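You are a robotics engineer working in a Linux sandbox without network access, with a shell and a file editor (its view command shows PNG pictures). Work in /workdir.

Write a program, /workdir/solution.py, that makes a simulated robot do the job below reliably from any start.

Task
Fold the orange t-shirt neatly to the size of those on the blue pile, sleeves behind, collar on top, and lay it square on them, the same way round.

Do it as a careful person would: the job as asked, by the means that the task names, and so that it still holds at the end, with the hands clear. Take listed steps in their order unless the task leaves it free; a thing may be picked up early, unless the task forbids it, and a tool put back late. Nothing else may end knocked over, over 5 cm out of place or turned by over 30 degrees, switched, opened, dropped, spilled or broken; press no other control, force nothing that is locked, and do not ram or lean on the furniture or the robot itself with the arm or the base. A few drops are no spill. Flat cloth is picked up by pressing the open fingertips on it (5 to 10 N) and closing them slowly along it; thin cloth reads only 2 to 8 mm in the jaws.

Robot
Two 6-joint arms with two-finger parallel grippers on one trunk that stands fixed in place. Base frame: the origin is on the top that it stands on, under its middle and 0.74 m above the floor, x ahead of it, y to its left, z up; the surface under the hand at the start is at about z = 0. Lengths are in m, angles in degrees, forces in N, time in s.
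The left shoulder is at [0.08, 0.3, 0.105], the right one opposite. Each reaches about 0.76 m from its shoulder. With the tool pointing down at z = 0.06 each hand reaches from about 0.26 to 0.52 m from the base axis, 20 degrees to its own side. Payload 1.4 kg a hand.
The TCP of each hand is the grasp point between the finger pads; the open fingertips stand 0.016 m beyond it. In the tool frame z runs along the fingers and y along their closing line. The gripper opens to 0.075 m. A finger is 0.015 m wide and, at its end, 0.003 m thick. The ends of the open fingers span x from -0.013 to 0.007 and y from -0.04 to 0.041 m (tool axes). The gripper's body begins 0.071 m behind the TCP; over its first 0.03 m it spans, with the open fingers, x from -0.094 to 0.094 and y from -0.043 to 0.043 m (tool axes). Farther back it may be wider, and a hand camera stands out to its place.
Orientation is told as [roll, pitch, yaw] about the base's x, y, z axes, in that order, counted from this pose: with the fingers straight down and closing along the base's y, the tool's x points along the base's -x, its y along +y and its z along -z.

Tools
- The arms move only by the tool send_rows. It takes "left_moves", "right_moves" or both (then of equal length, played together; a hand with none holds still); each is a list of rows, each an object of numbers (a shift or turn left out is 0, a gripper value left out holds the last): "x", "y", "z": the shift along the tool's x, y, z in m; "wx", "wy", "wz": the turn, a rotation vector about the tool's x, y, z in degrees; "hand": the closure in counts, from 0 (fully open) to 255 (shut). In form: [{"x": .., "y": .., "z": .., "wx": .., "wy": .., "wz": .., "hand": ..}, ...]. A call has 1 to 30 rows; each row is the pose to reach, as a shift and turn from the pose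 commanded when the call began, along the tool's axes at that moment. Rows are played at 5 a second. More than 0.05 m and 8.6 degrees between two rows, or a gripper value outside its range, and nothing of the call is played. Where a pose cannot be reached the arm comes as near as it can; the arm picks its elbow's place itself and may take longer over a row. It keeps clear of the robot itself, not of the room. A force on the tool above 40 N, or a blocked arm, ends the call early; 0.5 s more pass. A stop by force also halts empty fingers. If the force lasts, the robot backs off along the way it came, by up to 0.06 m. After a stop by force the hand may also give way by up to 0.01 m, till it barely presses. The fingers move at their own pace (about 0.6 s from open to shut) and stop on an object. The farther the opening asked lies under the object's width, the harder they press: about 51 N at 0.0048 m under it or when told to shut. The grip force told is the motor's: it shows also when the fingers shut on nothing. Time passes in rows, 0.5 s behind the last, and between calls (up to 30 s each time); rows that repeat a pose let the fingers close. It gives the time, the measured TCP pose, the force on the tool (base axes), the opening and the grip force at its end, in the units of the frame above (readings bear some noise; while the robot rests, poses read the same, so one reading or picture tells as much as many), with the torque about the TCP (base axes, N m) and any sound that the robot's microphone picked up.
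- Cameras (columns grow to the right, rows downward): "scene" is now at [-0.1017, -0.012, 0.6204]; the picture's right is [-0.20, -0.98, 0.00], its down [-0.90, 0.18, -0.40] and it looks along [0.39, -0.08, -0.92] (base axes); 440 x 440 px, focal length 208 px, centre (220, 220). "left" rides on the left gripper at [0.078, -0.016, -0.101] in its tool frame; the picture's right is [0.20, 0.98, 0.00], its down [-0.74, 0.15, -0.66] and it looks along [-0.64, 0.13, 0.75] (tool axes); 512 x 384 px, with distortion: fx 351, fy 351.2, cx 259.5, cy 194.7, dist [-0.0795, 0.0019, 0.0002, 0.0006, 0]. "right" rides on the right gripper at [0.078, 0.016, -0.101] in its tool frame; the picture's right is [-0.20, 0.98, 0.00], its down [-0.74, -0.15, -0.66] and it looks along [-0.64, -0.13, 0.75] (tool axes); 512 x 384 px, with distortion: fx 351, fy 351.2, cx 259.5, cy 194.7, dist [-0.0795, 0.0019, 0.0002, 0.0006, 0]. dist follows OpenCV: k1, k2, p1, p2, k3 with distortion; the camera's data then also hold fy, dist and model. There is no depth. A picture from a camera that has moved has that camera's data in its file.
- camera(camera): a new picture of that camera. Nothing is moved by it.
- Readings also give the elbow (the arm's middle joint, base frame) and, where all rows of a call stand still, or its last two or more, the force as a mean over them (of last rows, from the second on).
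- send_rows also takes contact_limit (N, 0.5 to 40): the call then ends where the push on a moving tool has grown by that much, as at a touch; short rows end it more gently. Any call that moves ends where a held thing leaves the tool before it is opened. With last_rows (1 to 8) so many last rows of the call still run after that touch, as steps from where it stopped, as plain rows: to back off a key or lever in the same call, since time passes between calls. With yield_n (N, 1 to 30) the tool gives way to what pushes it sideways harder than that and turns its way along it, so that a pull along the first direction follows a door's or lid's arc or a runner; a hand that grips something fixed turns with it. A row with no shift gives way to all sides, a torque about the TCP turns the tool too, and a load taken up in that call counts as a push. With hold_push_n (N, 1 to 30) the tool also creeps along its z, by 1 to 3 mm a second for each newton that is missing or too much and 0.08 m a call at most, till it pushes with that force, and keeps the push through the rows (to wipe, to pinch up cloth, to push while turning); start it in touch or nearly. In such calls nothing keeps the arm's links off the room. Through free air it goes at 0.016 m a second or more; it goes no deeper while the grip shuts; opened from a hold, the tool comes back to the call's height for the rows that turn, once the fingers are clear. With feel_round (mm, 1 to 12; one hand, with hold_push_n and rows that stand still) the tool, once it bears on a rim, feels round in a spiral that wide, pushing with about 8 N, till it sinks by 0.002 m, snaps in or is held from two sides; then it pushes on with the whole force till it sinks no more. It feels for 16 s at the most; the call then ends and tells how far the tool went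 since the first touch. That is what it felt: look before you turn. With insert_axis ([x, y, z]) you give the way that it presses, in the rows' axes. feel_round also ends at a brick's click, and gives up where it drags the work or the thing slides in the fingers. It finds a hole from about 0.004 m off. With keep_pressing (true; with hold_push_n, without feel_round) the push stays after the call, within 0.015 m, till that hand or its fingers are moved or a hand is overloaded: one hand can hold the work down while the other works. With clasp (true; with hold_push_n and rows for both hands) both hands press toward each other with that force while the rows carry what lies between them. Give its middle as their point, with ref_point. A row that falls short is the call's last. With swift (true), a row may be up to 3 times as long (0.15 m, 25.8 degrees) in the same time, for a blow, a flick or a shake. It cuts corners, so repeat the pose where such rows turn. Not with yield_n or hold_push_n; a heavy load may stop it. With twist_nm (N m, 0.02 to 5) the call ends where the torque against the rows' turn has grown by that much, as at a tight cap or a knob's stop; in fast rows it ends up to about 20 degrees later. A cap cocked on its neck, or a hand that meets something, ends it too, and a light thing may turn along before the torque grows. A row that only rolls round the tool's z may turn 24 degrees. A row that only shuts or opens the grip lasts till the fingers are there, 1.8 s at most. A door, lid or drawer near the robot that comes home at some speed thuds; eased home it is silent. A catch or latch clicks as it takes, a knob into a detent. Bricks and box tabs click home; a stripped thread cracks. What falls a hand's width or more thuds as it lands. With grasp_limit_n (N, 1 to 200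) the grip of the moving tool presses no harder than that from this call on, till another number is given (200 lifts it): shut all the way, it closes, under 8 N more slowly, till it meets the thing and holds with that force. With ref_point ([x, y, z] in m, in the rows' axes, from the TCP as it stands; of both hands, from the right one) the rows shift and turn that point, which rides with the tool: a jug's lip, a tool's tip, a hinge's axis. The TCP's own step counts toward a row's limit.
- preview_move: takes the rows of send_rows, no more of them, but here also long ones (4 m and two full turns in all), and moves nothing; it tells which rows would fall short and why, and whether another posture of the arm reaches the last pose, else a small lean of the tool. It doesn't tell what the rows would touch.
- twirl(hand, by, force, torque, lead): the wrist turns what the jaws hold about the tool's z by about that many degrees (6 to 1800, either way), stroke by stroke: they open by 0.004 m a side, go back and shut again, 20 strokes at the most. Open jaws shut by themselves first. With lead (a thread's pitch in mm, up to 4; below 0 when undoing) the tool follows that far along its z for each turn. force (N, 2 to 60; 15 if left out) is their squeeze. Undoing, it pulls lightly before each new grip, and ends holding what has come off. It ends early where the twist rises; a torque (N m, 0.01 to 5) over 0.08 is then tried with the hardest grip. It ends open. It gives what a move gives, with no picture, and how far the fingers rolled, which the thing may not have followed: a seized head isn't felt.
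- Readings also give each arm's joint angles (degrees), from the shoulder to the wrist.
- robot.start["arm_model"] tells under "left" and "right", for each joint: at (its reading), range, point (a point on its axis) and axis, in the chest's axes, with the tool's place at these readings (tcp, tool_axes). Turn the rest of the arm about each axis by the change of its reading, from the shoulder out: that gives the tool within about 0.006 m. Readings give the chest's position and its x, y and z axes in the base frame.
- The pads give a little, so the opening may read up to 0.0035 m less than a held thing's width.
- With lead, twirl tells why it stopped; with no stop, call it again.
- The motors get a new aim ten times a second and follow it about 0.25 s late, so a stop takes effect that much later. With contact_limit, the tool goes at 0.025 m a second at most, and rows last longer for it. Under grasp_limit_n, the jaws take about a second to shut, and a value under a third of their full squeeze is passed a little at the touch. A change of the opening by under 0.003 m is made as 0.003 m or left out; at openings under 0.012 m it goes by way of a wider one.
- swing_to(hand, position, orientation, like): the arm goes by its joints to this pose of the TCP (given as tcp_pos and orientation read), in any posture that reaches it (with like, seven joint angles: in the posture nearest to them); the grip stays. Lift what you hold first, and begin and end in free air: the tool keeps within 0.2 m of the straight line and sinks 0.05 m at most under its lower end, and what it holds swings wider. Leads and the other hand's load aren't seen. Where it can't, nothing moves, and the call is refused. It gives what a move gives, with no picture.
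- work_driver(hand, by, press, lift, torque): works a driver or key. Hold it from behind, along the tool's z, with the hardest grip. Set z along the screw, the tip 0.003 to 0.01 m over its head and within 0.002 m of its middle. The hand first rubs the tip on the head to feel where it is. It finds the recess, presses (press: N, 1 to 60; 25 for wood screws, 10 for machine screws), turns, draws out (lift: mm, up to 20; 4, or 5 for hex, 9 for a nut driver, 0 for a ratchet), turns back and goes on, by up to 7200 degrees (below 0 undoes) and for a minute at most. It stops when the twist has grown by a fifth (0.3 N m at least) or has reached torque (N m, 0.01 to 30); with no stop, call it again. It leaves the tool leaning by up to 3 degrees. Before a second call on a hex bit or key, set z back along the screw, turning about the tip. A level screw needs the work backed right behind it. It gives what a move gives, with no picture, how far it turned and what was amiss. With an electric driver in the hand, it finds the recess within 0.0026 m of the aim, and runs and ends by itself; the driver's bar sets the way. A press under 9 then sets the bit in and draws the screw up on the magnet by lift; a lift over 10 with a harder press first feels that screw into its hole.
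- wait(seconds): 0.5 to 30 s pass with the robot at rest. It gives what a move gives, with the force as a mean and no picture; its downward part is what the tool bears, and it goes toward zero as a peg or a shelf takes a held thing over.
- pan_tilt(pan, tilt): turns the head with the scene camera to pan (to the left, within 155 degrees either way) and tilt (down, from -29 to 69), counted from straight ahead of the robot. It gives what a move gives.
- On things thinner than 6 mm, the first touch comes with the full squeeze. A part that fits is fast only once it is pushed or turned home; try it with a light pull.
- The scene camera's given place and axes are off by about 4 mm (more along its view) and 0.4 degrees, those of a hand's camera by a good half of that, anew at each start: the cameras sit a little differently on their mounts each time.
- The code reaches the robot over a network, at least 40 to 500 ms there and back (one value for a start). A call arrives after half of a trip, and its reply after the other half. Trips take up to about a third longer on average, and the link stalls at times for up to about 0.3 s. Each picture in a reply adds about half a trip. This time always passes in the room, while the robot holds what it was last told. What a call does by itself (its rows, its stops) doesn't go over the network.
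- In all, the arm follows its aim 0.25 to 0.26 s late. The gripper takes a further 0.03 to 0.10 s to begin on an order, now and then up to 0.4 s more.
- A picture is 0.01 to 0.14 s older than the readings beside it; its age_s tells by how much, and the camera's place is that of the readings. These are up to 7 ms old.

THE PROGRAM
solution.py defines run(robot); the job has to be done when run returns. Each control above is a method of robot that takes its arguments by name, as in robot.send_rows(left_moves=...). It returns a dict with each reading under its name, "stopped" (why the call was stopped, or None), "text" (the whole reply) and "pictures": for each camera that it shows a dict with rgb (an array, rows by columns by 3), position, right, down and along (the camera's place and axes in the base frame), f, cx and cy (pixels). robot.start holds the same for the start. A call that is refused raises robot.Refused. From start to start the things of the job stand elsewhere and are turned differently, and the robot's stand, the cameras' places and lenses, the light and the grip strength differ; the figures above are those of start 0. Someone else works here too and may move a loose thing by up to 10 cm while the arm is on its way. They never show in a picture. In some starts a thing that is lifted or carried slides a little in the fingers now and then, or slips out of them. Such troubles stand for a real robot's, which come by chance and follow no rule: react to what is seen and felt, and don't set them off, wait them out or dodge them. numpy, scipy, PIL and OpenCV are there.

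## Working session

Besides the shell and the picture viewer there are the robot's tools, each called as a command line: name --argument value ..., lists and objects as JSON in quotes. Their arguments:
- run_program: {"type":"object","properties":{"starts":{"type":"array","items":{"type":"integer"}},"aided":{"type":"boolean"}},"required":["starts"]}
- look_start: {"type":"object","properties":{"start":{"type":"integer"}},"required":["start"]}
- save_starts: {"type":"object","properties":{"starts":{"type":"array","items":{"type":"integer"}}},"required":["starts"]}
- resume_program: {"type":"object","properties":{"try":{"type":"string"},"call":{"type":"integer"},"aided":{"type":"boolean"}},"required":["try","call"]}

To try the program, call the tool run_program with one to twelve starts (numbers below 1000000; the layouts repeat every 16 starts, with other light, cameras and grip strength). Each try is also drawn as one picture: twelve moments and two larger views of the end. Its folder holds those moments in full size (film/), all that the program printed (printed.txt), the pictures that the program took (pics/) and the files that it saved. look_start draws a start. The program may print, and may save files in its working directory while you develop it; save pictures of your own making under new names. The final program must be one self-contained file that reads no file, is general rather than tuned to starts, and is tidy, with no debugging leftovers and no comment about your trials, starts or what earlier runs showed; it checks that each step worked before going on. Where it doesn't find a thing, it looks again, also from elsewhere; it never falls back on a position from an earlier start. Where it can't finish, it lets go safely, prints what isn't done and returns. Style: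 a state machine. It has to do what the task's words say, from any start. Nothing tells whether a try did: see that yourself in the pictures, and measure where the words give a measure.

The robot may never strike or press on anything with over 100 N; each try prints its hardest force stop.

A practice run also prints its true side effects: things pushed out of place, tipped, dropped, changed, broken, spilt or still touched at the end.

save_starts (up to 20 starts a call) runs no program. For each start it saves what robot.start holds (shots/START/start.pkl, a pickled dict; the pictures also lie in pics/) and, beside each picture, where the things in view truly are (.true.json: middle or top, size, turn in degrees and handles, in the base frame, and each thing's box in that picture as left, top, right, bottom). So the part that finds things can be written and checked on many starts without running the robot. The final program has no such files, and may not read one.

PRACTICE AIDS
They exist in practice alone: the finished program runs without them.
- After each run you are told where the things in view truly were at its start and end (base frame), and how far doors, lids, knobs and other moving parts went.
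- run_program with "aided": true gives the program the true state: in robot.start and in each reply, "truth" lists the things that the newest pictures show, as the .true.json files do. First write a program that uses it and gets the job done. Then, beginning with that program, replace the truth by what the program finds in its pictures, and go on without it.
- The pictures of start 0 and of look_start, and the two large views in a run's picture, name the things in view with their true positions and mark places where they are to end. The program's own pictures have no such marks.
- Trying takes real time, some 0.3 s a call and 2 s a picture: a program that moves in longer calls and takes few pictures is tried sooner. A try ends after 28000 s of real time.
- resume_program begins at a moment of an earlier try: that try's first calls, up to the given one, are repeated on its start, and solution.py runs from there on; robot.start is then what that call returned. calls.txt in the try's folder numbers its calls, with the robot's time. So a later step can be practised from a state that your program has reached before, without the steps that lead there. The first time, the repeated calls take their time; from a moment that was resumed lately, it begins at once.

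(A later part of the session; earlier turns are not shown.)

```bash
cd /workdir; wc -l src/*; cat src/f_job.py
```

```text
   380 src/a_arm.py
   125 src/b_see.py
   224 src/c_things.py
   301 src/d_moves.py
   223 src/e_plan.py
   153 src/e_tocarry.py
   383 src/f_job.py
  1789 total


# ---------------------------------------------------------------- the job

HEAD_POSES = ((0, 55), (30, 55), (-30, 55), (0, 38))
CORNER_BITE = 0.028
HEAP_AREA = 0.042
FLAT_SCORE, FOLD_SCORE = 0.97, 0.8          # metres of outline that fit: on a flat shirt, and enough for the first fold
STRIP_SIZE = (0.39, 0.46), (0.158, 0.205)   # lengths and widths that are good enough
PACKET_SIZE = (0.205, 0.252), (0.165, 0.213)
EDGE_MISS, COLLAR_ASIDE = 0.023, 0.025      # at most this far from the pile's edges, and from the packet's middle
MOST_LAYS, MOST_SLIDES, MOST_CARRIES, MOST_ADJUSTMENTS, MOST_TROUBLES = 50, 3, 3, 3, 24


class Take:
    """A way to take the shirt up: the state that does it, the grips, and where the shirt is then laid."""

    def __init__(self, state, grips, lay, patch, hold=None, trusts=None):
        self.state, self.grips, self.lay, self.patch, self.hold, self.trusts = state, grips, lay, patch, hold, trusts
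        self.spots = [grip.spot for grip in grips.values()]

    def feasible(self, hands):
        line = self.spots[0] - self.spots[-1]
        turn = self.lay.slant - heading(-left_of(line)) if line.any() else 0.0
        try:
            choose_frames(hands, self.grips, self.lay.ends(np.linalg.norm(line)), turn)
        except Trouble:
            return False
        return True

    def repeats(self, missed):
        return any(len(old) == len(self.spots) and np.abs(np.subtract(old, self.spots)).max() < 0.02 for old in missed)


def kind_of(hold):
    return "top" if hold in TOP_HOLDS else "hem" if hold in HEM_HOLDS else hold


class Job:
    """The state machine: each state is a method that does one step and returns the next state."""

    def __init__(self, robot):
        self.robot, self.table = robot, Table()
        self.hands = Hands(robot, self.table)
        self.head = self.planner = self.picture = self.shirt = self.take = self.packet = self.way = None
        self.floor = 0.0                    # the height of what the shirt lies on
        self.down = None                    # the way from collar to hem, where the last step tells it
        self.missed = []                    # spots at which the cloth, as it lies now, could not be pinched
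        self.ends = []                      # where the hands last let go, and how surely each held a corner
        self.fold_error = 0.0               # how much too far out the first fold has come to lie at the shoulder
        self.holds_used, self.troubled = [], []
        self.lays = self.slides = self.carries = 0
        self.resume = self.assess

    # ---- looking

    def look(self):
        """A top view of the shirt with the hands out of the way; the head turns till shirt and pile are both seen."""
        park(self.hands)
        for head in HEAD_POSES:
            if head != self.head:
                self.robot.pan_tilt(pan=head[0], tilt=head[1])
                self.head = head
            self.take_picture()
            cloth = MAP_XY[orange_patch(top_view(self.picture, self.table.pile_top))]
            if self.table.pile is not None and len(cloth) * CELL ** 2 > 0.005:
                if self.planner is None or np.linalg.norm(self.table.pile.centre - self.planner.pile.centre) > 0.02:
                    self.planner, pile = Planner(self.hands), self.table.pile
                    self.robot.note("pile", pile.centre.round(3), np.degrees(heading(pile.axis)).round(), pile.length, pile.width, self.table.far, self.table.edge, self.table.room)  # DBG
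                self.floor = self.table.floor(cloth.mean(0))
                return top_view(self.picture, self.floor + CLOTH_TOP)
        raise Trouble("the shirt or the pile is not to be seen")

    def take_picture(self):
        self.picture, table = self.hands.picture("scene"), self.table
        if table.pile is None:
            measure_table(table, self.picture)
            table.pile = find_pile(self.picture, table.pile_top)
        else:
            table.pile = track_pile(self.picture, table.pile, table.pile_top)

    def goal(self):
        """The packet's place on the pile; its axis points away from the collar."""
        return self.packet.moved(self.table.pile.centre, -self.table.pile.axis)

    # ---- getting the shirt flat

    def assess(self):
        """Chooses the best thing to do with the shirt as it lies, of those that the arms can do."""
        view = self.look()
        self.shirt = Shirt(view, self.table, self.down)
        if self.shirt.score < 0.55 and self.down is not None:
            self.shirt, self.down = Shirt(view, self.table), None
        shirt = self.shirt  # DBG
        self.robot.note("FIT %.2f up %d exp %d" % (shirt.score, shirt.face_up, self.down is not None), [float(round(shirt.shows(uv, 0.05), 2)) for uv in HANDLES], "hem %.2f" % shirt.shows([0, SHIRT_LENGTH], 0.15, 0.022))  # DBG
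        self.lays, self.slides, self.carries = self.lays + 1, 0, 0
        if self.lays > MOST_LAYS:
            return self.give_up
        handles, doubts = self.open_handles()
        for self.take in itertools.chain(self.takes_to_fold(handles, doubts), self.takes_to_turn(handles, doubts), self.takes_to_spread()):
            if not self.take.repeats(self.missed) and self.take.feasible(self.hands):
                save_top(self.robot, view, "%s%s_%.2f%s" % (self.take.state.__name__[:4], "" if self.take.hold is None else "%d%d" % self.take.hold, shirt.score, "U" if shirt.face_up else "D"), self.take.spots, [shirt.point(SHIRT_OUTLINE)] if shirt.score > 0.55 else [])  # DBG
                return self.take.state
        self.missed = []
        raise Trouble("no hand can get at the shirt")

    def open_handles(self):
        """Grips for the shoulders, hem corners and sleeves, and how much it tells against each that it doesn't lie open."""
        shirt, corners, handles, doubts = self.shirt, corners_of(self.shirt.patch), {}, {}
        hem_open = shirt.shows([0, SHIRT_LENGTH], 0.15, within=0.022 if shirt.score < FOLD_SCORE else 0.036)
        for k, uv in enumerate(HANDLES):
            if not corners or shirt.score < (0.55 if self.down is not None else 0.6 if k in HEMS else 0.66):
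                continue
            if k in SHOULDERS:
                spots = shirt.point(uv + np.outer(np.arange(0, 0.05, 0.005), [0, 1]))
                covered = (sample(shirt.depth, spots) > 0.012) & (self.table.inside(spots) > 0.01)
                grip = Grip(spots[covered.argmax()], shirt.down)
                doubt = 6 * (0.8 - shirt.shows(uv, 0.045)) if covered.any() else BARRED
            else:
                grips = [Grip(tip + CORNER_BITE * inward, inward) for tip, inward, _ in corners]
                astray = [np.linalg.norm(grip.spot - shirt.point(uv)) for grip in grips]
                grip = grips[np.argmin(astray)]
                doubt = max(100 * (min(astray) - 0.04), 8 * (0.5 - hem_open)) if k in HEMS else 100 * (min(astray) - 0.06)
            if doubt <= np.clip(15 * (shirt.score - 0.68), 0, 3.5):
                handles[k], doubts[k] = grip, max(doubt, 0)
        return handles, doubts

    def takes_to_fold(self, handles, doubts):
        shirt, planner = self.shirt, self.planner
        shoulder, sleeve = np.array([FOLD_HOLD[0] - [self.fold_error, 0], SLEEVE_HOLD]) * [planner.first_side, 1]
        hem = HEMS[planner.first_side > 0]
        leniency = 0.02 * self.lays
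        self.robot.note("fold? hem", doubts.get(hem), "shoulder %.2f sleeve %.2f" % (shirt.shows(shoulder, 0.06), shirt.shows(sleeve, 0.08, within=0.025)))  # DBG
        if (shirt.face_up and shirt.score > FOLD_SCORE and doubts.get(hem, BARRED) <= leniency
                and min(shirt.shows(shoulder, 0.06), shirt.shows(sleeve, 0.08, within=0.025)) > 0.75 - leniency):
            grips = planner.by_hand([Grip(shirt.point(shoulder), shirt.across, opening=0.04, slack=15, border=False), handles[hem]])
            if planner.pair_cost(*(grip.spot for grip in grips)) < 3 + 5 * leniency:
                yield Take(self.fold_first_side, dict(zip(SIDES, grips)), planner.fold_lay, shirt.patch)

    def takes_to_turn(self, handles, doubts):
        """Two of the handles, those first that lead to the first fold soonest and haven't just been tried."""
        costs = {}
        for hold, to_go in self.planner.to_go.items():
            if set(hold) <= set(handles):
                costs[hold] = to_go + self.planner.pair_cost(*(handles[k].spot for k in hold)) + sum(doubts[k] for k in hold)
                costs[hold] += 14 * max(0, FLAT_SCORE - self.shirt.score) * (hold in SIDE_HOLDS)
                repeats = [kind_of(used) == kind_of(hold) for used in self.holds_used[-2:]]
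                costs[hold] += 0.8 * self.holds_used[-8:].count(hold) + 3 * any(repeats[-1:]) + BARRED * (sum(repeats) == 2)
        self.robot.note("holds", {k: float(c.round(1)) for k, c in costs.items() if c < BARRED}, "doubts", {k: round(float(c), 1) for k, c in doubts.items()})  # DBG
        for hold in sorted(costs, key=costs.get):
            if costs[hold] < BARRED:
                yield Take(self.turn_over, {side: handles[k] for side, k in zip(SIDES, hold)}, self.planner.best_lay[hold],
                           self.shirt.patch, hold=hold)

    def takes_to_spread(self):
        """Two points far apart that are likely corners of the shirt, or else one that a hand can get."""
        heaped = self.shirt.patch.sum() * CELL ** 2 < HEAP_AREA
        patch = orange_patch(top_view(self.picture, self.floor + HEAP_TOP)) if heaped else self.shirt.patch
        tips, inwards, sharpness = map(np.array, zip(*corners_of(patch)))
        bite, opening, rise = (0.035, 0.065, 0.002) if heaped else (CORNER_BITE, 0.048, 0.0)
        grips = [Grip(spot, inward, opening, floor=self.table.floor(spot) + rise) for spot, inward in zip(tips + bite * inwards, inwards)]
        hung = distance_to_segment(tips, self.ends[0][0], self.ends[-1][0] + 1e-6) if self.ends else np.ones(len(tips))
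        trusts, fresh = 0.3 * sharpness + 0.7 * hung / hung.max(), np.ones(len(tips), bool)
        for end, trust in self.ends:
            held = np.linalg.norm(tips - end, axis=1) < 0.06
            trusts[held], fresh[held] = trust * (0.8 + 0.2 * sharpness[held]), False
        merits = {}
        for i, j in itertools.permutations(range(len(grips)), 2):
            span = np.linalg.norm(grips[i].spot - grips[j].spot)
            if span > 0.12 and (fresh[i] or fresh[j]):
                merits[("left", i), ("right", j)] = (trusts[i] + trusts[j] + min(span, 0.45)
                                                     - 0.5 * self.planner.pair_cost(grips[i].spot, grips[j].spot))
        for side, k in itertools.product(SIDES, range(len(grips))):
            merits[(side, k),] = trusts[k] - 2 - 0.3 * sample(self.planner.pinching[side], grips[k].spot)
        for picks in sorted(merits, key=merits.get, reverse=True):
            yield Take(self.spread, {side: grips[k] for side, k in picks}, self.planner.usual_lay, None if heaped else patch,
                       trusts=[trusts[k] for _, k in picks])

    def pick_up(self):
        self.missed.append(self.take.spots)
        pinch(self.hands, self.take.grips, self.take.patch)
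        self.ends, self.missed, self.down = [], [], None
        return Held(self.hands, tuple(self.take.grips))

    def spread(self):
        """Hangs the cloth up by two of its corners and lays it out."""
        held = self.pick_up()
        held.hang(self.take.lay, 0.43, 0.04)
        wide, depth = held.span > 0.455, loose_depth(held.span)
        lay, held.span = self.planner.loose_lay(held.span)
        held.lay_down(lay, depth)
        let_go(self.hands, held.sides)
        self.ends = [(lay.ends(held.span)[side], trust * (0.95 if wide else 0.55)) for side, trust in zip(held.sides, self.take.trusts)]
        self.holds_used.append(None)
        return self.assess

    def turn_over(self):
        """Hangs the shirt up by two of its handles and lays it down flat."""
        lay, points = self.take.lay, HANDLES[list(self.take.hold)]
        held = self.pick_up()
        self.holds_used.append(self.take.hold)
        held.hang(lay, hanging_depth(points), 0.015)
        held.lay_down(lay, hanging_depth(points))
        let_go(self.hands, SIDES)
        self.ends, self.down = [(end, 0.6) for end in lay.ends(held.span).values()], lay.way(points, [0, 1])
        return self.assess

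    # ---- folding

    def fold_first_side(self):
        """Hangs the shirt up by the first fold's line and lays it face down, that side on its back."""
        lay, hold = self.take.lay, self.planner.fold_hold
        held = self.pick_up()
        self.holds_used = []
        held.hang(lay, hanging_depth(hold), 0.008)
        held.lay_down(lay, hanging_depth(hold))
        self.down, hem_hand = lay.way(hold, [0, 1]), other(self.planner.collar_hand)
        fold_over(self.hands, lay.way(hold, [-self.planner.first_side, 0]), {hem_hand: HEM_HOLD[0] - STRIP_WIDTH / 2 - 0.004})
        let_go(self.hands, SIDES)
        return self.fold_second_side

    def fold_second_side(self):
        """Takes the far sleeve and hem corner and turns that side over."""
        view, planner = self.look(), self.planner
        shirt, mirror = Shirt(view, self.table, self.down, face_up=False), [planner.first_side, 1]
        u, v = (shirt.own(outline_of(shirt.patch)) * mirror).T
        on_edge, ends = (u > 0.04) & (v > 0.06) & (v < 0.39), np.array([0.05, 0.41])
        edge = np.polyval(np.polyfit(v[on_edge], u[on_edge], 1), ends) if on_edge.sum() > 50 else 0 * ends
        line = shirt.point(np.c_[edge - edge.mean() / 2 - 0.75 * STRIP_WIDTH, ends] * mirror)
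        sleeve, hem = np.argmax(-u - (v > 0.22)), np.argmax(v - u)
        spots = shirt.point(np.array([[u[sleeve] + 0.028, v[sleeve]], [u[hem] + 0.02, v[hem] - 0.014]]) * mirror)
        self.robot.note("FOLD1 fit %.2f" % shirt.score, "edge", edge.round(3), "sleeve %.3f %.3f hem %.3f %.3f" % (u[sleeve], v[sleeve], u[hem], v[hem]))  # DBG
        save_top(self.robot, view, "second_%.2f" % shirt.score, spots, [shirt.point(SHIRT_OUTLINE), line])  # DBG
        errors = edge - FOLD_EDGE
        if (shirt.score < 0.72 or not -0.18 < u[hem] < -0.13 or v[hem] < 0.39
                or shirt.shows(SLEEVE_HOLD * [-planner.first_side, 1], 0.07, within=0.015) < 0.75):
            return self.assess
        if (np.abs(errors) > [0.02, 0.03]).any():
            self.fold_error = np.clip(self.fold_error + 0.5 * errors[0], -0.012, 0.012)
            return self.assess
        self.down, inward, across = shirt.down, planner.first_side * shirt.across, left_of(unit(line[1] - line[0]))
        grips = {side: Grip(spot, inward, opening=0.04, slack=45) for side, spot in zip(SIDES, planner.by_hand(spots))}
        choose_frames(self.hands, grips, {side: grip.spot + STRIP_WIDTH * inward for side, grip in grips.items()})
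        reach = {side: abs((grip.spot - line[0]) @ across) for side, grip in grips.items()}
        pinch(self.hands, grips, shirt.patch)
        fold_over(self.hands, inward, reach)
        let_go(self.hands, SIDES)
        return self.fold_across

    def fold_across(self):
        """Takes the strip's shoulders and carries them back to its hem, which brings the collar on top."""
        view = self.look()
        strip = Folded(self.picture, [0.008], -self.down)
        self.robot.note("STRIP", strip.centre.round(3), np.degrees(heading(strip.axis)).round(), "%.3f x %.3f fill %.2f over %.3f" % (strip.length, strip.width, strip.fill, strip.overhang))  # DBG
        save_top(self.robot, view, "strip", [], [strip.corners()[[0, 1, 2, 3, 0]]])  # DBG
        if not strip.neat(*STRIP_SIZE):
            return self.assess
        self.down = -strip.axis
        grips, ends, rolls, frames = choose_crossing(self.hands, self.planner, strip)
        spots = np.array([grips[side].spot for side in SIDES])
        goals = sight_goals(self.hands, trial_paths(ends[:, 1], frames, self.down), strip.patch)
        pinch(self.hands, grips, strip.patch)
        errors = np.stack([[grips[side].spot for side in SIDES] - spots, goals - ends[:, 1]], 1)
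        ways = (cross_paths(grips, ends + shifts + nearer * strip.axis, rolls, frames)
                for shifts in (errors, errors * [[0], [1]], errors - errors.mean(0), 0) for nearer in (0, 0.02, 0.04))
        self.hands.follow(self.hands.first_open(ways), step=0.035)
        let_go(self.hands, SIDES, gap=0.035)
        return self.smooth

    def smooth(self):
        """Strokes the upper half toward the collar, which may have curled back."""
        view = self.look()
        packet = Folded(self.picture, PACKET_LEVELS, -self.down)
        self.robot.note("CROSSED %.3f x %.3f fill %.2f over %.3f" % (packet.length, packet.width, packet.fill, packet.overhang))  # DBG
        save_top(self.robot, view, "crossed", [], [packet.corners()[[0, 1, 2, 3, 0]]])  # DBG
        if packet.length > PACKET_SIZE[0][0]:
            return self.inspect
        start, end = (packet.point(packet.length / 2 - way, 0) for way in (0.125, 0.255))
        side = min(SIDES, key=lambda side: sample(self.planner.reach[side], np.array([start, end])).sum())
        grip = Grip(start, left_of(packet.axis), opening=0.055, slack=10, border=False)
        choose_frames(self.hands, {side: grip}, {side: end})
        stroke(self.hands, side, grip, end, 0.0, 0.008)
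        return self.inspect

    # ---- laying it on the pile

    def inspect(self):
        """Measures the packet where it lies: the job is done, or it has to be moved, or folded anew."""
        view = self.look()
        self.packet = packet = Folded(self.picture, self.floor + PACKET_LEVELS, -self.down)
        self.down, pile = -packet.axis, self.table.pile
        miss = np.abs(pile.own(packet.corners()) - pile.own(pile.corners()[[2, 3, 0, 1]])).max()
        self.robot.note("PACKET %.3f x %.3f fill %.2f over %.3f" % (packet.length, packet.width, packet.fill, packet.overhang), "print", print_shows(view, orange_patch(view)), "miss %.3f" % miss, "off", self.goal().own(packet.centre).round(3), "turn %.0f" % np.degrees(nearest_turn(heading(packet.axis) - heading(-pile.axis), 0)))  # DBG
        save_top(self.robot, top_view(self.picture, self.floor + 0.014), "packet", [], [packet.corners()[[0, 1, 2, 3, 0]], pile.corners()[[0, 1, 2, 3, 0]]])  # DBG
        self.robot.note("COLLAR %.3f" % collar_aside(view, packet))  # DBG
        if packet.neat(*PACKET_SIZE) and print_shows(view, orange_patch(view)) and collar_aside(view, packet) < COLLAR_ASIDE:
            if miss < EDGE_MISS:
                return self.finish
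            if not self.floor and self.carries < MOST_CARRIES:
                self.way = choose_carry(self.hands, self.planner, packet, self.goal(), self.slides < MOST_SLIDES)
                return self.carry if isinstance(self.way, Carry) else self.slide
        self.down = None
        return self.assess

    def slide(self):
        """Slides the packet over the table to where both hands can take it up well."""
        slide, self.slides = self.way, self.slides + 1
        stroke(self.hands, slide.side, slide.grip, slide.place.centre, slide.turn, -0.008)
        self.down = -slide.place.axis
        return self.inspect

    def carry(self):
        """Carries the packet onto the pile, and sets it right there, as the scene camera sees it, before it lets go."""
        carry = self.way
        pinch(self.hands, carry.grips, self.packet.patch, PACKET_LEVELS)
        self.carries, self.down = self.carries + 1, -carry.goal.axis
        carry.bring()
        for _ in range(MOST_ADJUSTMENTS):
            seen = seen_on_pile(self.hands.picture("scene"), carry.goal, self.table.pile_top)
            self.robot.note("SEEN", carry.goal.own(seen.centre).round(3), "%.0f" % np.degrees(nearest_turn(heading(seen.axis) - heading(carry.goal.axis), 0))); true_pose(self.robot)  # DBG
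            if np.abs(seen.corners() - carry.goal.corners()).max() < 0.012 or not carry.adjust(seen):
                break
        let_go(self.hands, SIDES, gap=0.035)
        return self.inspect

    # ---- endings and troubles

    def finish(self):
        print("The shirt is folded and lies square on the pile.")

    def after_trouble(self, state):
        """The state to go to when this one has failed; the later steps are tried again if the cloth still allows it."""
        self.troubled.append((state, self.lays))
        if state == self.give_up:
            return None
        if state != self.recover:
            again = {self.fold_second_side: state, self.fold_across: state, self.smooth: state, self.slide: self.inspect,
                     self.carry: self.inspect, self.inspect: self.inspect}
            self.resume = again.get(state, self.assess) if self.troubled.count(self.troubled[-1]) < 3 else self.assess
        return self.recover if len(self.troubled) < MOST_TROUBLES else self.give_up

    def recover(self):
        self.put_down()
        return self.resume

    def give_up(self):
        print("Not done: the shirt does not lie neatly folded on the pile.")
        self.put_down()
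        park(self.hands)

    def put_down(self):
        """Lays down what the hands hold and opens them."""
        hands = self.hands
        holding = tuple(side for side in SIDES if hands.holds(side))
        height = max((hands.tip(side)[2] for side in holding), default=0)
        try:
            if height > 0.2:
                park(hands, [side for side in SIDES if side not in holding])
                held = Held(hands, holding)
                lay, held.span = self.planner.loose_lay(held.span)
                held.lay_down(lay, np.clip(height - HANG_CLEAR, 0.3, 0.42))
            elif holding:
                spots = {side: hands.tip(side)[:2] for side in holding}
                hands.follow({side: [(at(spot, self.table.floor(spot) + 0.025), None, None)] for side, spot in spots.items()})
        finally:
            hands.follow({side: [(hands.tip(side) + [0, 0, 0.003], None, FULL_OPENING)] * 3 for side in SIDES})


def run(robot):
    robot = Spy(robot)  # DBG
    job = Job(robot)
    state = job.assess
    while state is not None:
        robot.note("STATE", state.__name__)  # DBG
        if robot.clock > TIME_CAP and state == job.assess: print("CAP"); break  # DBG
        try:
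            state = state()
        except (Trouble, robot.r.Refused) as trouble:
            robot.note("TROUBLE", trouble)  # DBG
            print(f"{state.__name__}: {trouble}")
            state = job.after_trouble(state)
        except Exception:  # DBG
            robot.note("EXC", traceback.format_exc()); print("EXC"); break  # DBG
```

```bash
cd /workdir; cat src/e_tocarry.py src/c_things.py
```

```text
# ---------------------------------------------------------------- carrying the folded shirt onto the pile

CARRY_BITE = np.array([0.036, 0.026])       # from the packet's closed end and its side to a grip
# The hands' height, how far the collar then trails behind them, and how far before their places they come into line.
# The lower they stay, the better the packet's flaps stay shut; only the highest take it over the pile's top.
CARRIES = np.array([[0.15, 0.11, 0.172], [0.17, 0.08, 0.172], [0.19, 0.055, 0.172], [0.245, 0.02, 0.2], [0.245, 0.02, 0.17]])
LIFT = np.array([[0.05, 0.007, 0], [0.11, 0.022, 10], [0.15, 0.047, 20], [0.19, 0.085, 25], [0.245, 0.12, 25]])     # height, way back, lean
LANDING = np.array([[0.103, 0.127, 22], [0.088, 0.09, 22], [0.063, 0.052, 20], [0.038, 0.026, 15], [0.014, 0.003, 10]])
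HOP = np.array([[0.05, 0.015, 15], [0.1, 0.04, 20], [0.05, 0.021, 15], [0.014, 0.003, 10]])
TAUT = 0.014
POSTS = np.array([[0.06, 0.3], [0.06, -0.3], [0.01, 0]])


def closed_corners(packet, goal):
    """Where the hands hold the packet; each takes the corner that suits its reach at the goal."""
    def spots(body, way):
        return {side: body.point(body.length / 2 - CARRY_BITE[0], way * sign * (body.width / 2 - CARRY_BITE[1])) for side, sign in SIGN.items()}

    return spots(packet, min((1, -1), key=lambda way: max(np.linalg.norm(spot - ARM_BASE[side]) for side, spot in spots(goal, way).items())))


def between(start, end, count):
    """The bodies on the way from one to the other, along a new first axis."""
    t = np.linspace(0, 1, count).reshape(-1, *[1] * max(start.axis.ndim, end.axis.ndim))
    turn = nearest_turn(heading(end.axis) - heading(start.axis), 0)
    return start.moved(start.centre + t * (end.centre - start.centre), direction(heading(start.axis) + t[..., 0] * turn))


def hand_line(spots, axis, back):
    """The line between the two hands as a body with no length, drawn back from these spots."""
    line = spots["left"] - spots["right"]
    ahead = -left_of(line) * np.sign((-left_of(line) * axis).sum(-1, keepdims=True))
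    return Oblong((spots["left"] + spots["right"]) / 2 - back * axis, ahead, 0.0, np.linalg.norm(line, axis=-1).mean())


def carrying_costs(planner, places, goal, height, trail, entry):
    """For each place of the packet: the cost of taking it up there and bringing it into line with the pile."""
    spots = closed_corners(places, goal)
    lines = between(hand_line(spots, places.axis, np.interp(height, *LIFT.T[:2])),
                    hand_line(closed_corners(goal, goal), goal.axis, entry), 8)
    hanging = np.array([lines.point(-back * trail, across) for back in (0.3, 0.8) for across in (-0.09, -0.03, 0.03, 0.09)])
    steps = np.diff(lines.point(-trail, 0), axis=0)
    costs = 1.5 * np.linalg.norm(steps, axis=-1).sum(0) + 25 * (height - CARRIES[0, 0]) + 10 * max(0, 0.22 - trail - entry)
    if height < CARRIES[-1, 0]:
        costs += 15 * np.maximum(0, -(steps * lines.axis[1:]).sum(-1)).sum(0)
        costs += 60 * np.maximum(0, 0.005 - planner.pile.distance(hanging)).max((0, 1))
    costs += 60 * np.maximum(0, 0.05 - np.linalg.norm(hanging[..., None, :] - POSTS, axis=-1)).max((0, 1, 3))
    costs += 0.4 * nearest_turn(heading(places.axis) - heading(goal.axis), 0) ** 2
    return costs + planner.pair_cost(spots["left"], spots["right"])


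def sliding_costs(planner, packet, places):
    """For each hand and place: the cost of sliding the packet there."""
    ways = between(packet, places, 6)
    rim = np.array([ways.point(*spot)[1:] for spot in packet.own(points_along(packet.corners(), 0.04))])
    costs = 1 + 2 * np.linalg.norm(places.centre - packet.centre, axis=-1) + 0.3 * nearest_turn(heading(places.axis) - heading(packet.axis), 0) ** 2
    costs += 60 * np.maximum(0, 0.025 - sample(planner.clear, rim)).max((0, 1)) + 40 * np.maximum(0, 0.015 - sample(planner.inside, rim)).max((0, 1))
    return {side: costs + 0.5 * sample(planner.pinching[side], ways.centre).max(0) for side in SIDES}


class Carry:
    """Both hands hold the corners of the packet's closed end up, so that the collar end trails behind them."""

    def __init__(self, hands, packet, goal, height, entry):
        self.hands, self.packet, self.goal, self.height, self.entry = hands, packet, goal, height, entry
        self.spots = closed_corners(packet, goal)
        self.signs = {side: np.sign(packet.own(spot)[1]) for side, spot in self.spots.items()}
        self.grips = {side: Grip(spot, -direction(heading(packet.axis) + self.signs[side] * np.radians(25)),
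                                 opening=0.055, slack=30, thick=True)
                      for side, spot in self.spots.items()}
        self.ends = closed_corners(goal, goal)
        choose_frames(hands, self.grips, self.ends, nearest_turn(heading(goal.axis) - heading(packet.axis), 0))
        hands.plan({side: [self.grips[side].pose(0, z) for z in (0.12, 0.01)] + path
                    for side, path in self._paths(self._way()).items()})

    def _line(self, back):
        return hand_line({side: grip.spot for side, grip in self.grips.items()}, self.packet.axis, back)

    def _on_pile(self, rows):
        return [(hand_line(self.ends, self.goal.axis, back), self.hands.table.pile_top + z, lean) for z, back, lean in rows]

    def _way(self):
        lift = np.vstack([LIFT[LIFT[:, 0] < self.height], resampled(LIFT, LIFT[:, 0], [self.height])])
        stations = [(self._line(back), z, lean) for z, back, lean in lift]
        last, lean = hand_line(self.ends, self.goal.axis, self.entry), lift[-1, 2]
        way = between(stations[-1][0], last, 6)
        stations += [(last.moved(centre, axis), self.height, lean) for centre, axis in zip(way.centre[1:], way.axis[1:])]
        return stations + [(last, 0.18, lean)] * int(self.height == CARRIES[-1, 0]) + self._on_pile(LANDING)

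    def _paths(self, stations):
        """A station gives the hands' line, its height, and how far the fingertips lean toward the collar."""
        first = heading(self._line(0).axis)
        return {side: [(at(line.point(0, self.signs[side] * (line.width / 2 + TAUT)), z),
                        turned(at(left_of(line.axis), 0), np.radians(lean)) @ turned(UPRIGHT, heading(line.axis) - first) @ grip.frame, None)
                       for line, z, lean in stations] for side, grip in self.grips.items()}

    def _go(self, stations):
        self.hands.follow(self._paths(stations), step=0.035)
        if not all(map(self.hands.holds, SIDES)):
            raise Trouble("the shirt slipped out of the fingers")

    def bring(self):
        """Up, across into line with the pile, and down over its edge, which keeps the cloth in tension."""
        self.ends = {side: end + self.grips[side].spot - self.spots[side] for side, end in self.ends.items()}
        self._go(self._way())

    def adjust(self, seen):
        """Takes most of the packet's weight and lays it down again, moved from where it is seen toward the goal."""
        turn = np.clip(0.7 * nearest_turn(heading(self.goal.axis) - heading(seen.axis), 0), -0.1, 0.1)
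        wanted = seen.moved(self.goal.point(max(self.goal.own(seen.centre)[0], 0), 0), direction(heading(seen.axis) + turn))
        ends = self.ends
        for share in (1, 0.6, 0.3):
            self.ends = {side: end + share * (wanted.point(*seen.own(end)) - end) for side, end in ends.items()}
            if self.hands.can_follow(self._paths(self._on_pile(HOP))):
                self._go(self._on_pile(HOP))
                return True
        return False


class Slide:
    """One hand presses on the packet's middle and takes it along over the table."""

    def __init__(self, hands, side, packet, place):
        self.hands, self.side, self.place = hands, side, place
        self.turn = 1.1 * nearest_turn(heading(place.axis) - heading(packet.axis), 0)
        self.grip = Grip(packet.centre, packet.axis, opening=0.07, border=False)
        choose_frames(hands, {side: self.grip}, {side: place.centre}, self.turn)
        hands.plan({side: [self.grip.pose(0.07, z) for z in (0.12, 0.01)] + brushing(self.grip, place.centre, self.turn, 0.0)})


def choose_carry(hands, planner, packet, goal, may_slide):
    """A carry from where the packet lies, or else a slide to a place that suits a carry better."""
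    x, y, turn = (values.ravel() for values in np.meshgrid(
        np.arange(0.12, 0.56, 0.02), np.arange(-0.36, 0.37, 0.02), np.radians(np.arange(-100, 101, 10))))
    places = packet.moved(np.vstack([packet.centre, np.c_[x, y]]), np.vstack([packet.axis, direction(heading(goal.axis) + turn)]))
    sliding = sliding_costs(planner, packet, places)
    costs = np.array([carrying_costs(planner, places, goal, *how) for how in CARRIES])
    carrying = costs.copy()  # DBG
    costs[:, 1:] += np.minimum(*sliding.values())[1:] + (0 if may_slide else np.inf)
    for _ in range(min(30, np.isfinite(costs).sum())):
        how, k = np.unravel_index(costs.argmin(), costs.shape)
        place, side = packet.moved(places.centre[k], places.axis[k]), min(SIDES, key=lambda side: sliding[side][k])
        try:
            carry = Carry(hands, place, goal, *CARRIES[how, ::2])
            hands.robot.note("CARRY", k and side, place.centre.round(3), np.degrees(heading(place.axis)).round(), "z", CARRIES[how], "cost %.1f (carry %.1f, as is %.1f)" % (costs[how, k], carrying[how, k], carrying[:, 0].min()), "tilts", [int(np.degrees(np.arccos(-f[2, 2]))) for f in [g.frame for g in carry.grips.values()]], "tries", _)  # DBG
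            return Slide(hands, side, packet, place) if k else carry
        except Trouble as trouble:
            hands.robot.note("no carry", k and side, place.centre.round(3), np.degrees(heading(place.axis)).round(), CARRIES[how], trouble)  # DBG
            near = (np.linalg.norm(places.centre - place.centre, axis=1) < 0.035) & (places.axis @ place.axis > 0.96)
            costs[how] += np.where(near, np.inf, 0.1)
    raise Trouble("the hands cannot carry the shirt to the pile")


# ---------------------------------------------------------------- the things on the table

# Half the outline of a t-shirt lying flat: u to the wearer's left, v from the neck's tips toward the hem.
HALF_SHIRT = np.array([[0.0, 0.012], [0.035, 0.009], [0.055, 0.0], [0.075, 0.015], [0.135, 0.041], [0.19, 0.07],
                       [0.25, 0.108], [0.196, 0.18], [0.16, 0.168], [0.16, 0.425]])
SHIRT_OUTLINE = np.vstack([HALF_SHIRT, HALF_SHIRT[:0:-1] * [-1, 1]])
SHIRT_LENGTH, SHIRT_MIDDLE, CHEST = 0.425, np.array([0.0, 0.2]), np.array([0.0, 0.14])
COLLAR_RADIUS = 0.047
CLOTH_TOP = 0.006
PACKET_LEVELS = np.array([0.008, 0.02])     # the folded shirt's edges lie between these heights
HELD_SHORTER = 0.006                        # the closed end springs out by this much when it is let go
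PILE_RIM = np.array([0.037, 0.024])         # what the neck and the rounded edges add to the pile's length and width


def points_along(polygon, gap):
    ring = np.vstack([polygon, polygon[:1]])
    way = np.r_[0, np.cumsum(np.linalg.norm(np.diff(ring, axis=0), axis=1))]
    return resampled(ring, way, np.arange(0, way[-1], gap))


def filled(polygon):
    return cv2.fillPoly(np.zeros(MAP_SHAPE, np.uint8), [np.round(8 * to_cell(polygon)).astype(np.int32)], 1, shift=3) > 0


def outline_of(patch):
    contours = cv2.findContours(patch.astype(np.uint8), cv2.RETR_EXTERNAL, cv2.CHAIN_APPROX_NONE)[0]
    return from_cell(max(contours, key=len)[:, 0])


SHIRT_RIM = points_along(SHIRT_OUTLINE, 0.008)


def measure_table(table, picture):
    """Finds how far the robot's own top goes, and whether floor shows beside it, so that no wall stands there."""
    view = cv2.blur(top_view(picture, 0.0), (3, 3))
    bare = ~cv2.dilate((is_orange(view) | is_blue(view)).astype(np.uint8), disc(5)).astype(bool)
    x, y = MAP_XY[:, 0, 0], MAP_XY[0, :, 1]
    middle = np.abs(y) < 0.25
    colour = np.log(view + 1.0)
    colour -= np.median(colour[bare & middle & ((x > 0.12) & (x < 0.4))[:, None]], axis=0)
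    bright = colour[..., 1] > -0.6
    alike = bright & (np.abs(colour[..., 0] - colour[..., 2]) < 0.075)
    ahead = (alike | ~bare)[:, middle].mean(1) > 0.3
    table.far = x[~ahead & (x > 0.3)].min(initial=0.7)
    rows = (x > 0.15) & (x < table.far)
    aside = (alike | ~bare)[rows].mean(0) > 0.4
    for side, sign in SIGN.items():
        table.edge[side] = np.abs(y[~aside & (sign * y > 0.25)]).min(initial=0.5)
        floor = ~bright[x > 0.17][:, np.abs(sign * y - table.edge[side] - 0.05) < 0.03].any(1)
        table.room[side] = table.edge[side] + (0.11 if floor.mean() > 0.12 else -0.01)


def enclosing_oblong(points, toward):
    """The tightest rectangle round most of the points, its axis the nearest to toward."""
    axes = direction(heading(np.asarray(toward)) + np.radians(np.arange(-45, 45, 0.5)))
    spans = [np.percentile(points @ way.T, [1.5, 98.5], axis=0) for way in (axes, left_of(axes))]
    best = ndimage.gaussian_filter1d(np.ptp(spans[0], axis=0) * np.ptp(spans[1], axis=0), 3, mode="wrap").argmin()
    (along, across), axis = (span[:, best] for span in spans), axes[best]
    return Oblong(along.mean() * axis + across.mean() * left_of(axis), axis, np.ptp(along) / 0.97, np.ptp(across) / 0.97)


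def find_pile(picture, top):
    """The blue pile, its axis pointing to the collar; None where it isn't seen."""
    view = top_view(picture, top)
    footprint = blue_patch(view) & blue_patch(top_view(picture, top / 3))
    if footprint.sum() * CELL ** 2 < 0.02:
        return None
    pile = enclosing_oblong(MAP_XY[footprint][::3], [1, 0])
    if pile.width > pile.length:
        pile = Oblong(pile.centre, left_of(pile.axis), pile.width, pile.length)
    shade = np.log(view[..., 2] + 1.0)
    seams = np.maximum(cv2.GaussianBlur(shade, (0, 0), 3) - cv2.GaussianBlur(shade, (0, 0), 1), 0) ** 2
    along, across = np.moveaxis(pile.own(MAP_XY), -1, 0)
    inner = (signed_distance(footprint) > 0.016) & (np.abs(across) < 0.055)
    marks = [seams[inner & (np.abs(sign * along - 0.27 * pile.length) < 0.025)].mean() for sign in (1, -1)]
    axis = pile.axis * np.sign(marks[0] - marks[1])
    return Oblong(pile.centre + 0.004 * axis, axis, pile.length + PILE_RIM[0], pile.width + PILE_RIM[1])


def track_pile(picture, pile, top):
    """The pile where the blue that shows now puts it; cloth or a hand may hide any part of it."""
    view = top_view(picture, top)
    blue = is_blue(view) & is_blue(top_view(picture, top / 3))
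    bare = ~(is_blue(view) | is_orange(view) | is_dark(view))
    spots = np.stack(np.meshgrid(*[np.linspace(-0.475, 0.475, 20)] * 2), -1).reshape(-1, 2)
    spots = spots * ([pile.length, pile.width] - PILE_RIM) - [0.004, 0]
    return matched(pile, spots, 1, blue - 0.5 * bare, 0.12, np.radians(32), 1.5)


def corners_of(patch):
    """The patch's protruding corners: where each is, the way into the cloth, and how sharp it is (0 to 1)."""
    outline, weights = outline_of(patch), disc(18) / disc(18).sum()
    cover = cv2.filter2D(patch.astype(np.float32), -1, weights)
    centres = cv2.filter2D(MAP_XY * patch[..., None], -1, weights)
    share = ndimage.gaussian_filter1d(sample(cover, outline), 2, mode="wrap")
    tips = (share == ndimage.minimum_filter1d(share, 41, mode="wrap")) & (share < 0.47)
    return [(tip, unit(sample(centres, tip) / sample(cover, tip) - tip), np.clip((0.47 - part) / 0.2, 0, 1))
            for tip, part in zip(outline[tips], share[tips])]


def print_shows(view, patch, where=True):
    """Whether the pale print on the shirt's chest is to be seen."""
    red, blue = view[..., 0] + 1.0, view[..., 2]
    whole = cv2.morphologyEx(patch.astype(np.uint8), cv2.MORPH_CLOSE, disc(6)) > 0
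    pale = (1 - blue / red < 0.6 * np.median((1 - blue / red)[patch])) & (red > 0.9 * np.median(red[patch]))
    return (pale & where & (signed_distance(whole) > 0.005)).sum() * CELL ** 2 > 0.0002


class Shirt:
    """The flat shirt's outline laid over the cloth in a top view, so that as much of their borders agree as can."""

    def __init__(self, view, table, expected=None, face_up=None):
        self.patch, self.table = orange_patch(view), table
        self.depth = signed_distance(self.patch)
        fits = [self._refined(*guess) for guess in self._guesses(expected)]
        self.score, self.neck, self.down = max(fits, key=lambda fit: fit[0])
        self.across = left_of(self.down)
        self.score /= max(0.87, 1 - self.overhangs(SHIRT_RIM).mean())
        chest = (np.abs(self.own(MAP_XY) - CHEST) < 0.075).all(-1) & (table.inside(MAP_XY) > 0.01)
        self.face_up = print_shows(view, self.patch, chest) if face_up is None else face_up
        self.across *= 1 if self.face_up else -1

    def point(self, uv):
        return self.neck + np.asarray(uv) @ [self.across, self.down]

    def own(self, xy):
        return (xy - self.neck) @ np.c_[self.across, self.down]

    def shows(self, uv, radius, within=0.011):
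        """The share of the outline round this point that is seen as the cloth's border, or can't be seen."""
        near = SHIRT_RIM[np.linalg.norm(SHIRT_RIM - uv, axis=1) < radius]
        return ((np.abs(sample(self.depth, self.point(near))) < within) | self.overhangs(near)).mean()

    def overhangs(self, uv):
        return (self.table.inside(self.point(uv)) < 0) & (sample(self.depth, self.point(uv)) < -0.008)

    def _guesses(self, expected):
        coarse, half = 3 * CELL, 52
        cloth = cv2.resize(self.patch.astype(np.float32), None, fx=1 / 3, fy=1 / 3, interpolation=cv2.INTER_AREA)
        cloth = np.pad(cloth, half)
        offsets = -coarse * np.stack(np.meshgrid(*[np.arange(-half, half + 1)] * 2, indexing="ij"), -1)
        found = []
        angles = np.radians(np.arange(0, 360, 4)) if expected is None else heading(expected) + np.radians(np.arange(-15, 16, 3))
        for down in direction(angles):
            weights = shirt_weights(offsets @ np.c_[left_of(down), down] + SHIRT_MIDDLE)
            _, score, _, cell = cv2.minMaxLoc(cv2.matchTemplate(cloth, weights.astype(np.float32), cv2.TM_CCORR))
            found.append((score, from_cell(3 * np.array(cell) + 1) - SHIRT_MIDDLE[1] * down, heading(down)))
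        scores = np.array([guess[0] for guess in found])
        peaks = np.flatnonzero(scores == ndimage.maximum_filter1d(scores, 7, mode="wrap"))
        return [found[k][1:] for k in peaks[np.argsort(-scores[peaks])[:3]]]

    def _refined(self, neck, angle):
        cloth = MAP_XY[::2, ::2][self.patch[::2, ::2]]

        def misfit(change):
            down = direction(angle + 5 * change[2])
            return -shirt_weights((cloth - neck - change[:2]) @ np.c_[left_of(down), down]).sum() * (2 * CELL) ** 2

        best = optimize.minimize(misfit, np.zeros(3), method="Nelder-Mead", options={
            "initial_simplex": 0.005 * np.vstack([np.zeros(3), np.eye(3)]), "xatol": 3e-4, "fatol": 1e-3})
        return -best.fun, neck + best.x[:2], direction(angle + 5 * best.x[2])


def weights_by_depth(depth, blur=0.009):
    """Cloth counts just inside the outline and against outside it: summed up, the metres of border that agree."""
    return depth / blur ** 2 * np.exp(-0.5 * (depth / blur) ** 2) - 40 * np.clip(-depth / 0.02 - 0.5, 0, 1)


SHIRT_WEIGHTS = weights_by_depth(signed_distance(filled(SHIRT_OUTLINE + [0.4, -0.2])))


def shirt_weights(uv):
    cells = to_cell(uv + [0.4, -0.2])
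    return ndimage.map_coordinates(SHIRT_WEIGHTS, [cells[..., 1], cells[..., 0]], order=1, mode="nearest")


def orange_between(picture, levels):
    return np.logical_and.reduce([orange_patch(top_view(picture, level)) for level in levels])


class Folded(Oblong):
    """The folded shirt as the scene camera sees it, its axis the nearest to toward."""

    def __init__(self, picture, levels, toward):
        self.patch = orange_between(picture, levels)
        if self.patch.sum() * CELL ** 2 < 0.005:
            raise Trouble("the shirt is not to be seen")
        box = enclosing_oblong(MAP_XY[self.patch][::3], toward)
        super().__init__(box.centre, box.axis, box.length, box.width)
        self.fill = self.patch.sum() * CELL ** 2 / (self.length * self.width)
        self.overhang = self.distance(outline_of(self.patch)).max()

    def neat(self, lengths, widths):
        return (lengths[0] < self.length < lengths[1] and widths[0] < self.width < widths[1]
                and self.fill > 0.92 and self.overhang < 0.018)


def collar_aside(view, packet):
    """How far the collar's seam lies beside the packet's middle line."""
    shade = np.log(view[..., 0] + 1.0)
    seams = (cv2.GaussianBlur(shade, (0, 0), 3) - cv2.GaussianBlur(shade, (0, 0), 1)).clip(-0.03, 0.05)
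    seams *= signed_distance(orange_patch(view)) > 0.005
    arc = COLLAR_RADIUS * direction(np.radians(np.arange(-70, 71, 5)))
    collar = matched(packet.moved(packet.point(0.015 - packet.length / 2, 0), packet.axis), arc, 1, seams, 0.04, 0.2, 0.3)
    return abs(packet.own(collar.centre)[1])


def band_shift(evidence, middle, way, size):
    """How far from this middle a band of that size has to be shifted along way to cover the most evidence."""
    shifts, count = np.arange(-20, 21) * CELL, round(size / CELL)
    along, across = np.meshgrid((np.arange(count + 40) - (count + 39) / 2) * CELL, np.linspace(-0.02, 0.02, 11))
    profile = sample(evidence, middle + along[..., None] * way + across[..., None] * left_of(way)).mean(0)
    scores = np.convolve(profile, np.ones(count), "valid") - 100 * np.abs(shifts)
    return np.average(shifts, weights=np.exp(scores - scores.max()))


def seen_on_pile(picture, goal, top):
    """Where the packet lies that should be at this goal; the hands that hold it may hide some of its edges."""
    evidence = np.where(orange_between(picture, top + PACKET_LEVELS), 1, is_dark(top_view(picture, top + PACKET_LEVELS.mean())) - 1)
    rear, front = (band_shift(evidence, goal.point(along, 0), left_of(goal.axis), goal.width) for along in (-0.05, 0.03))
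    ahead = band_shift(evidence, goal.point(-HELD_SHORTER / 2, (rear + front) / 2), goal.axis, goal.length - HELD_SHORTER - 0.01)
    return goal.moved(goal.point(ahead, (rear + front) / 2), goal.axis + (front - rear) / 0.08 * left_of(goal.axis))
```

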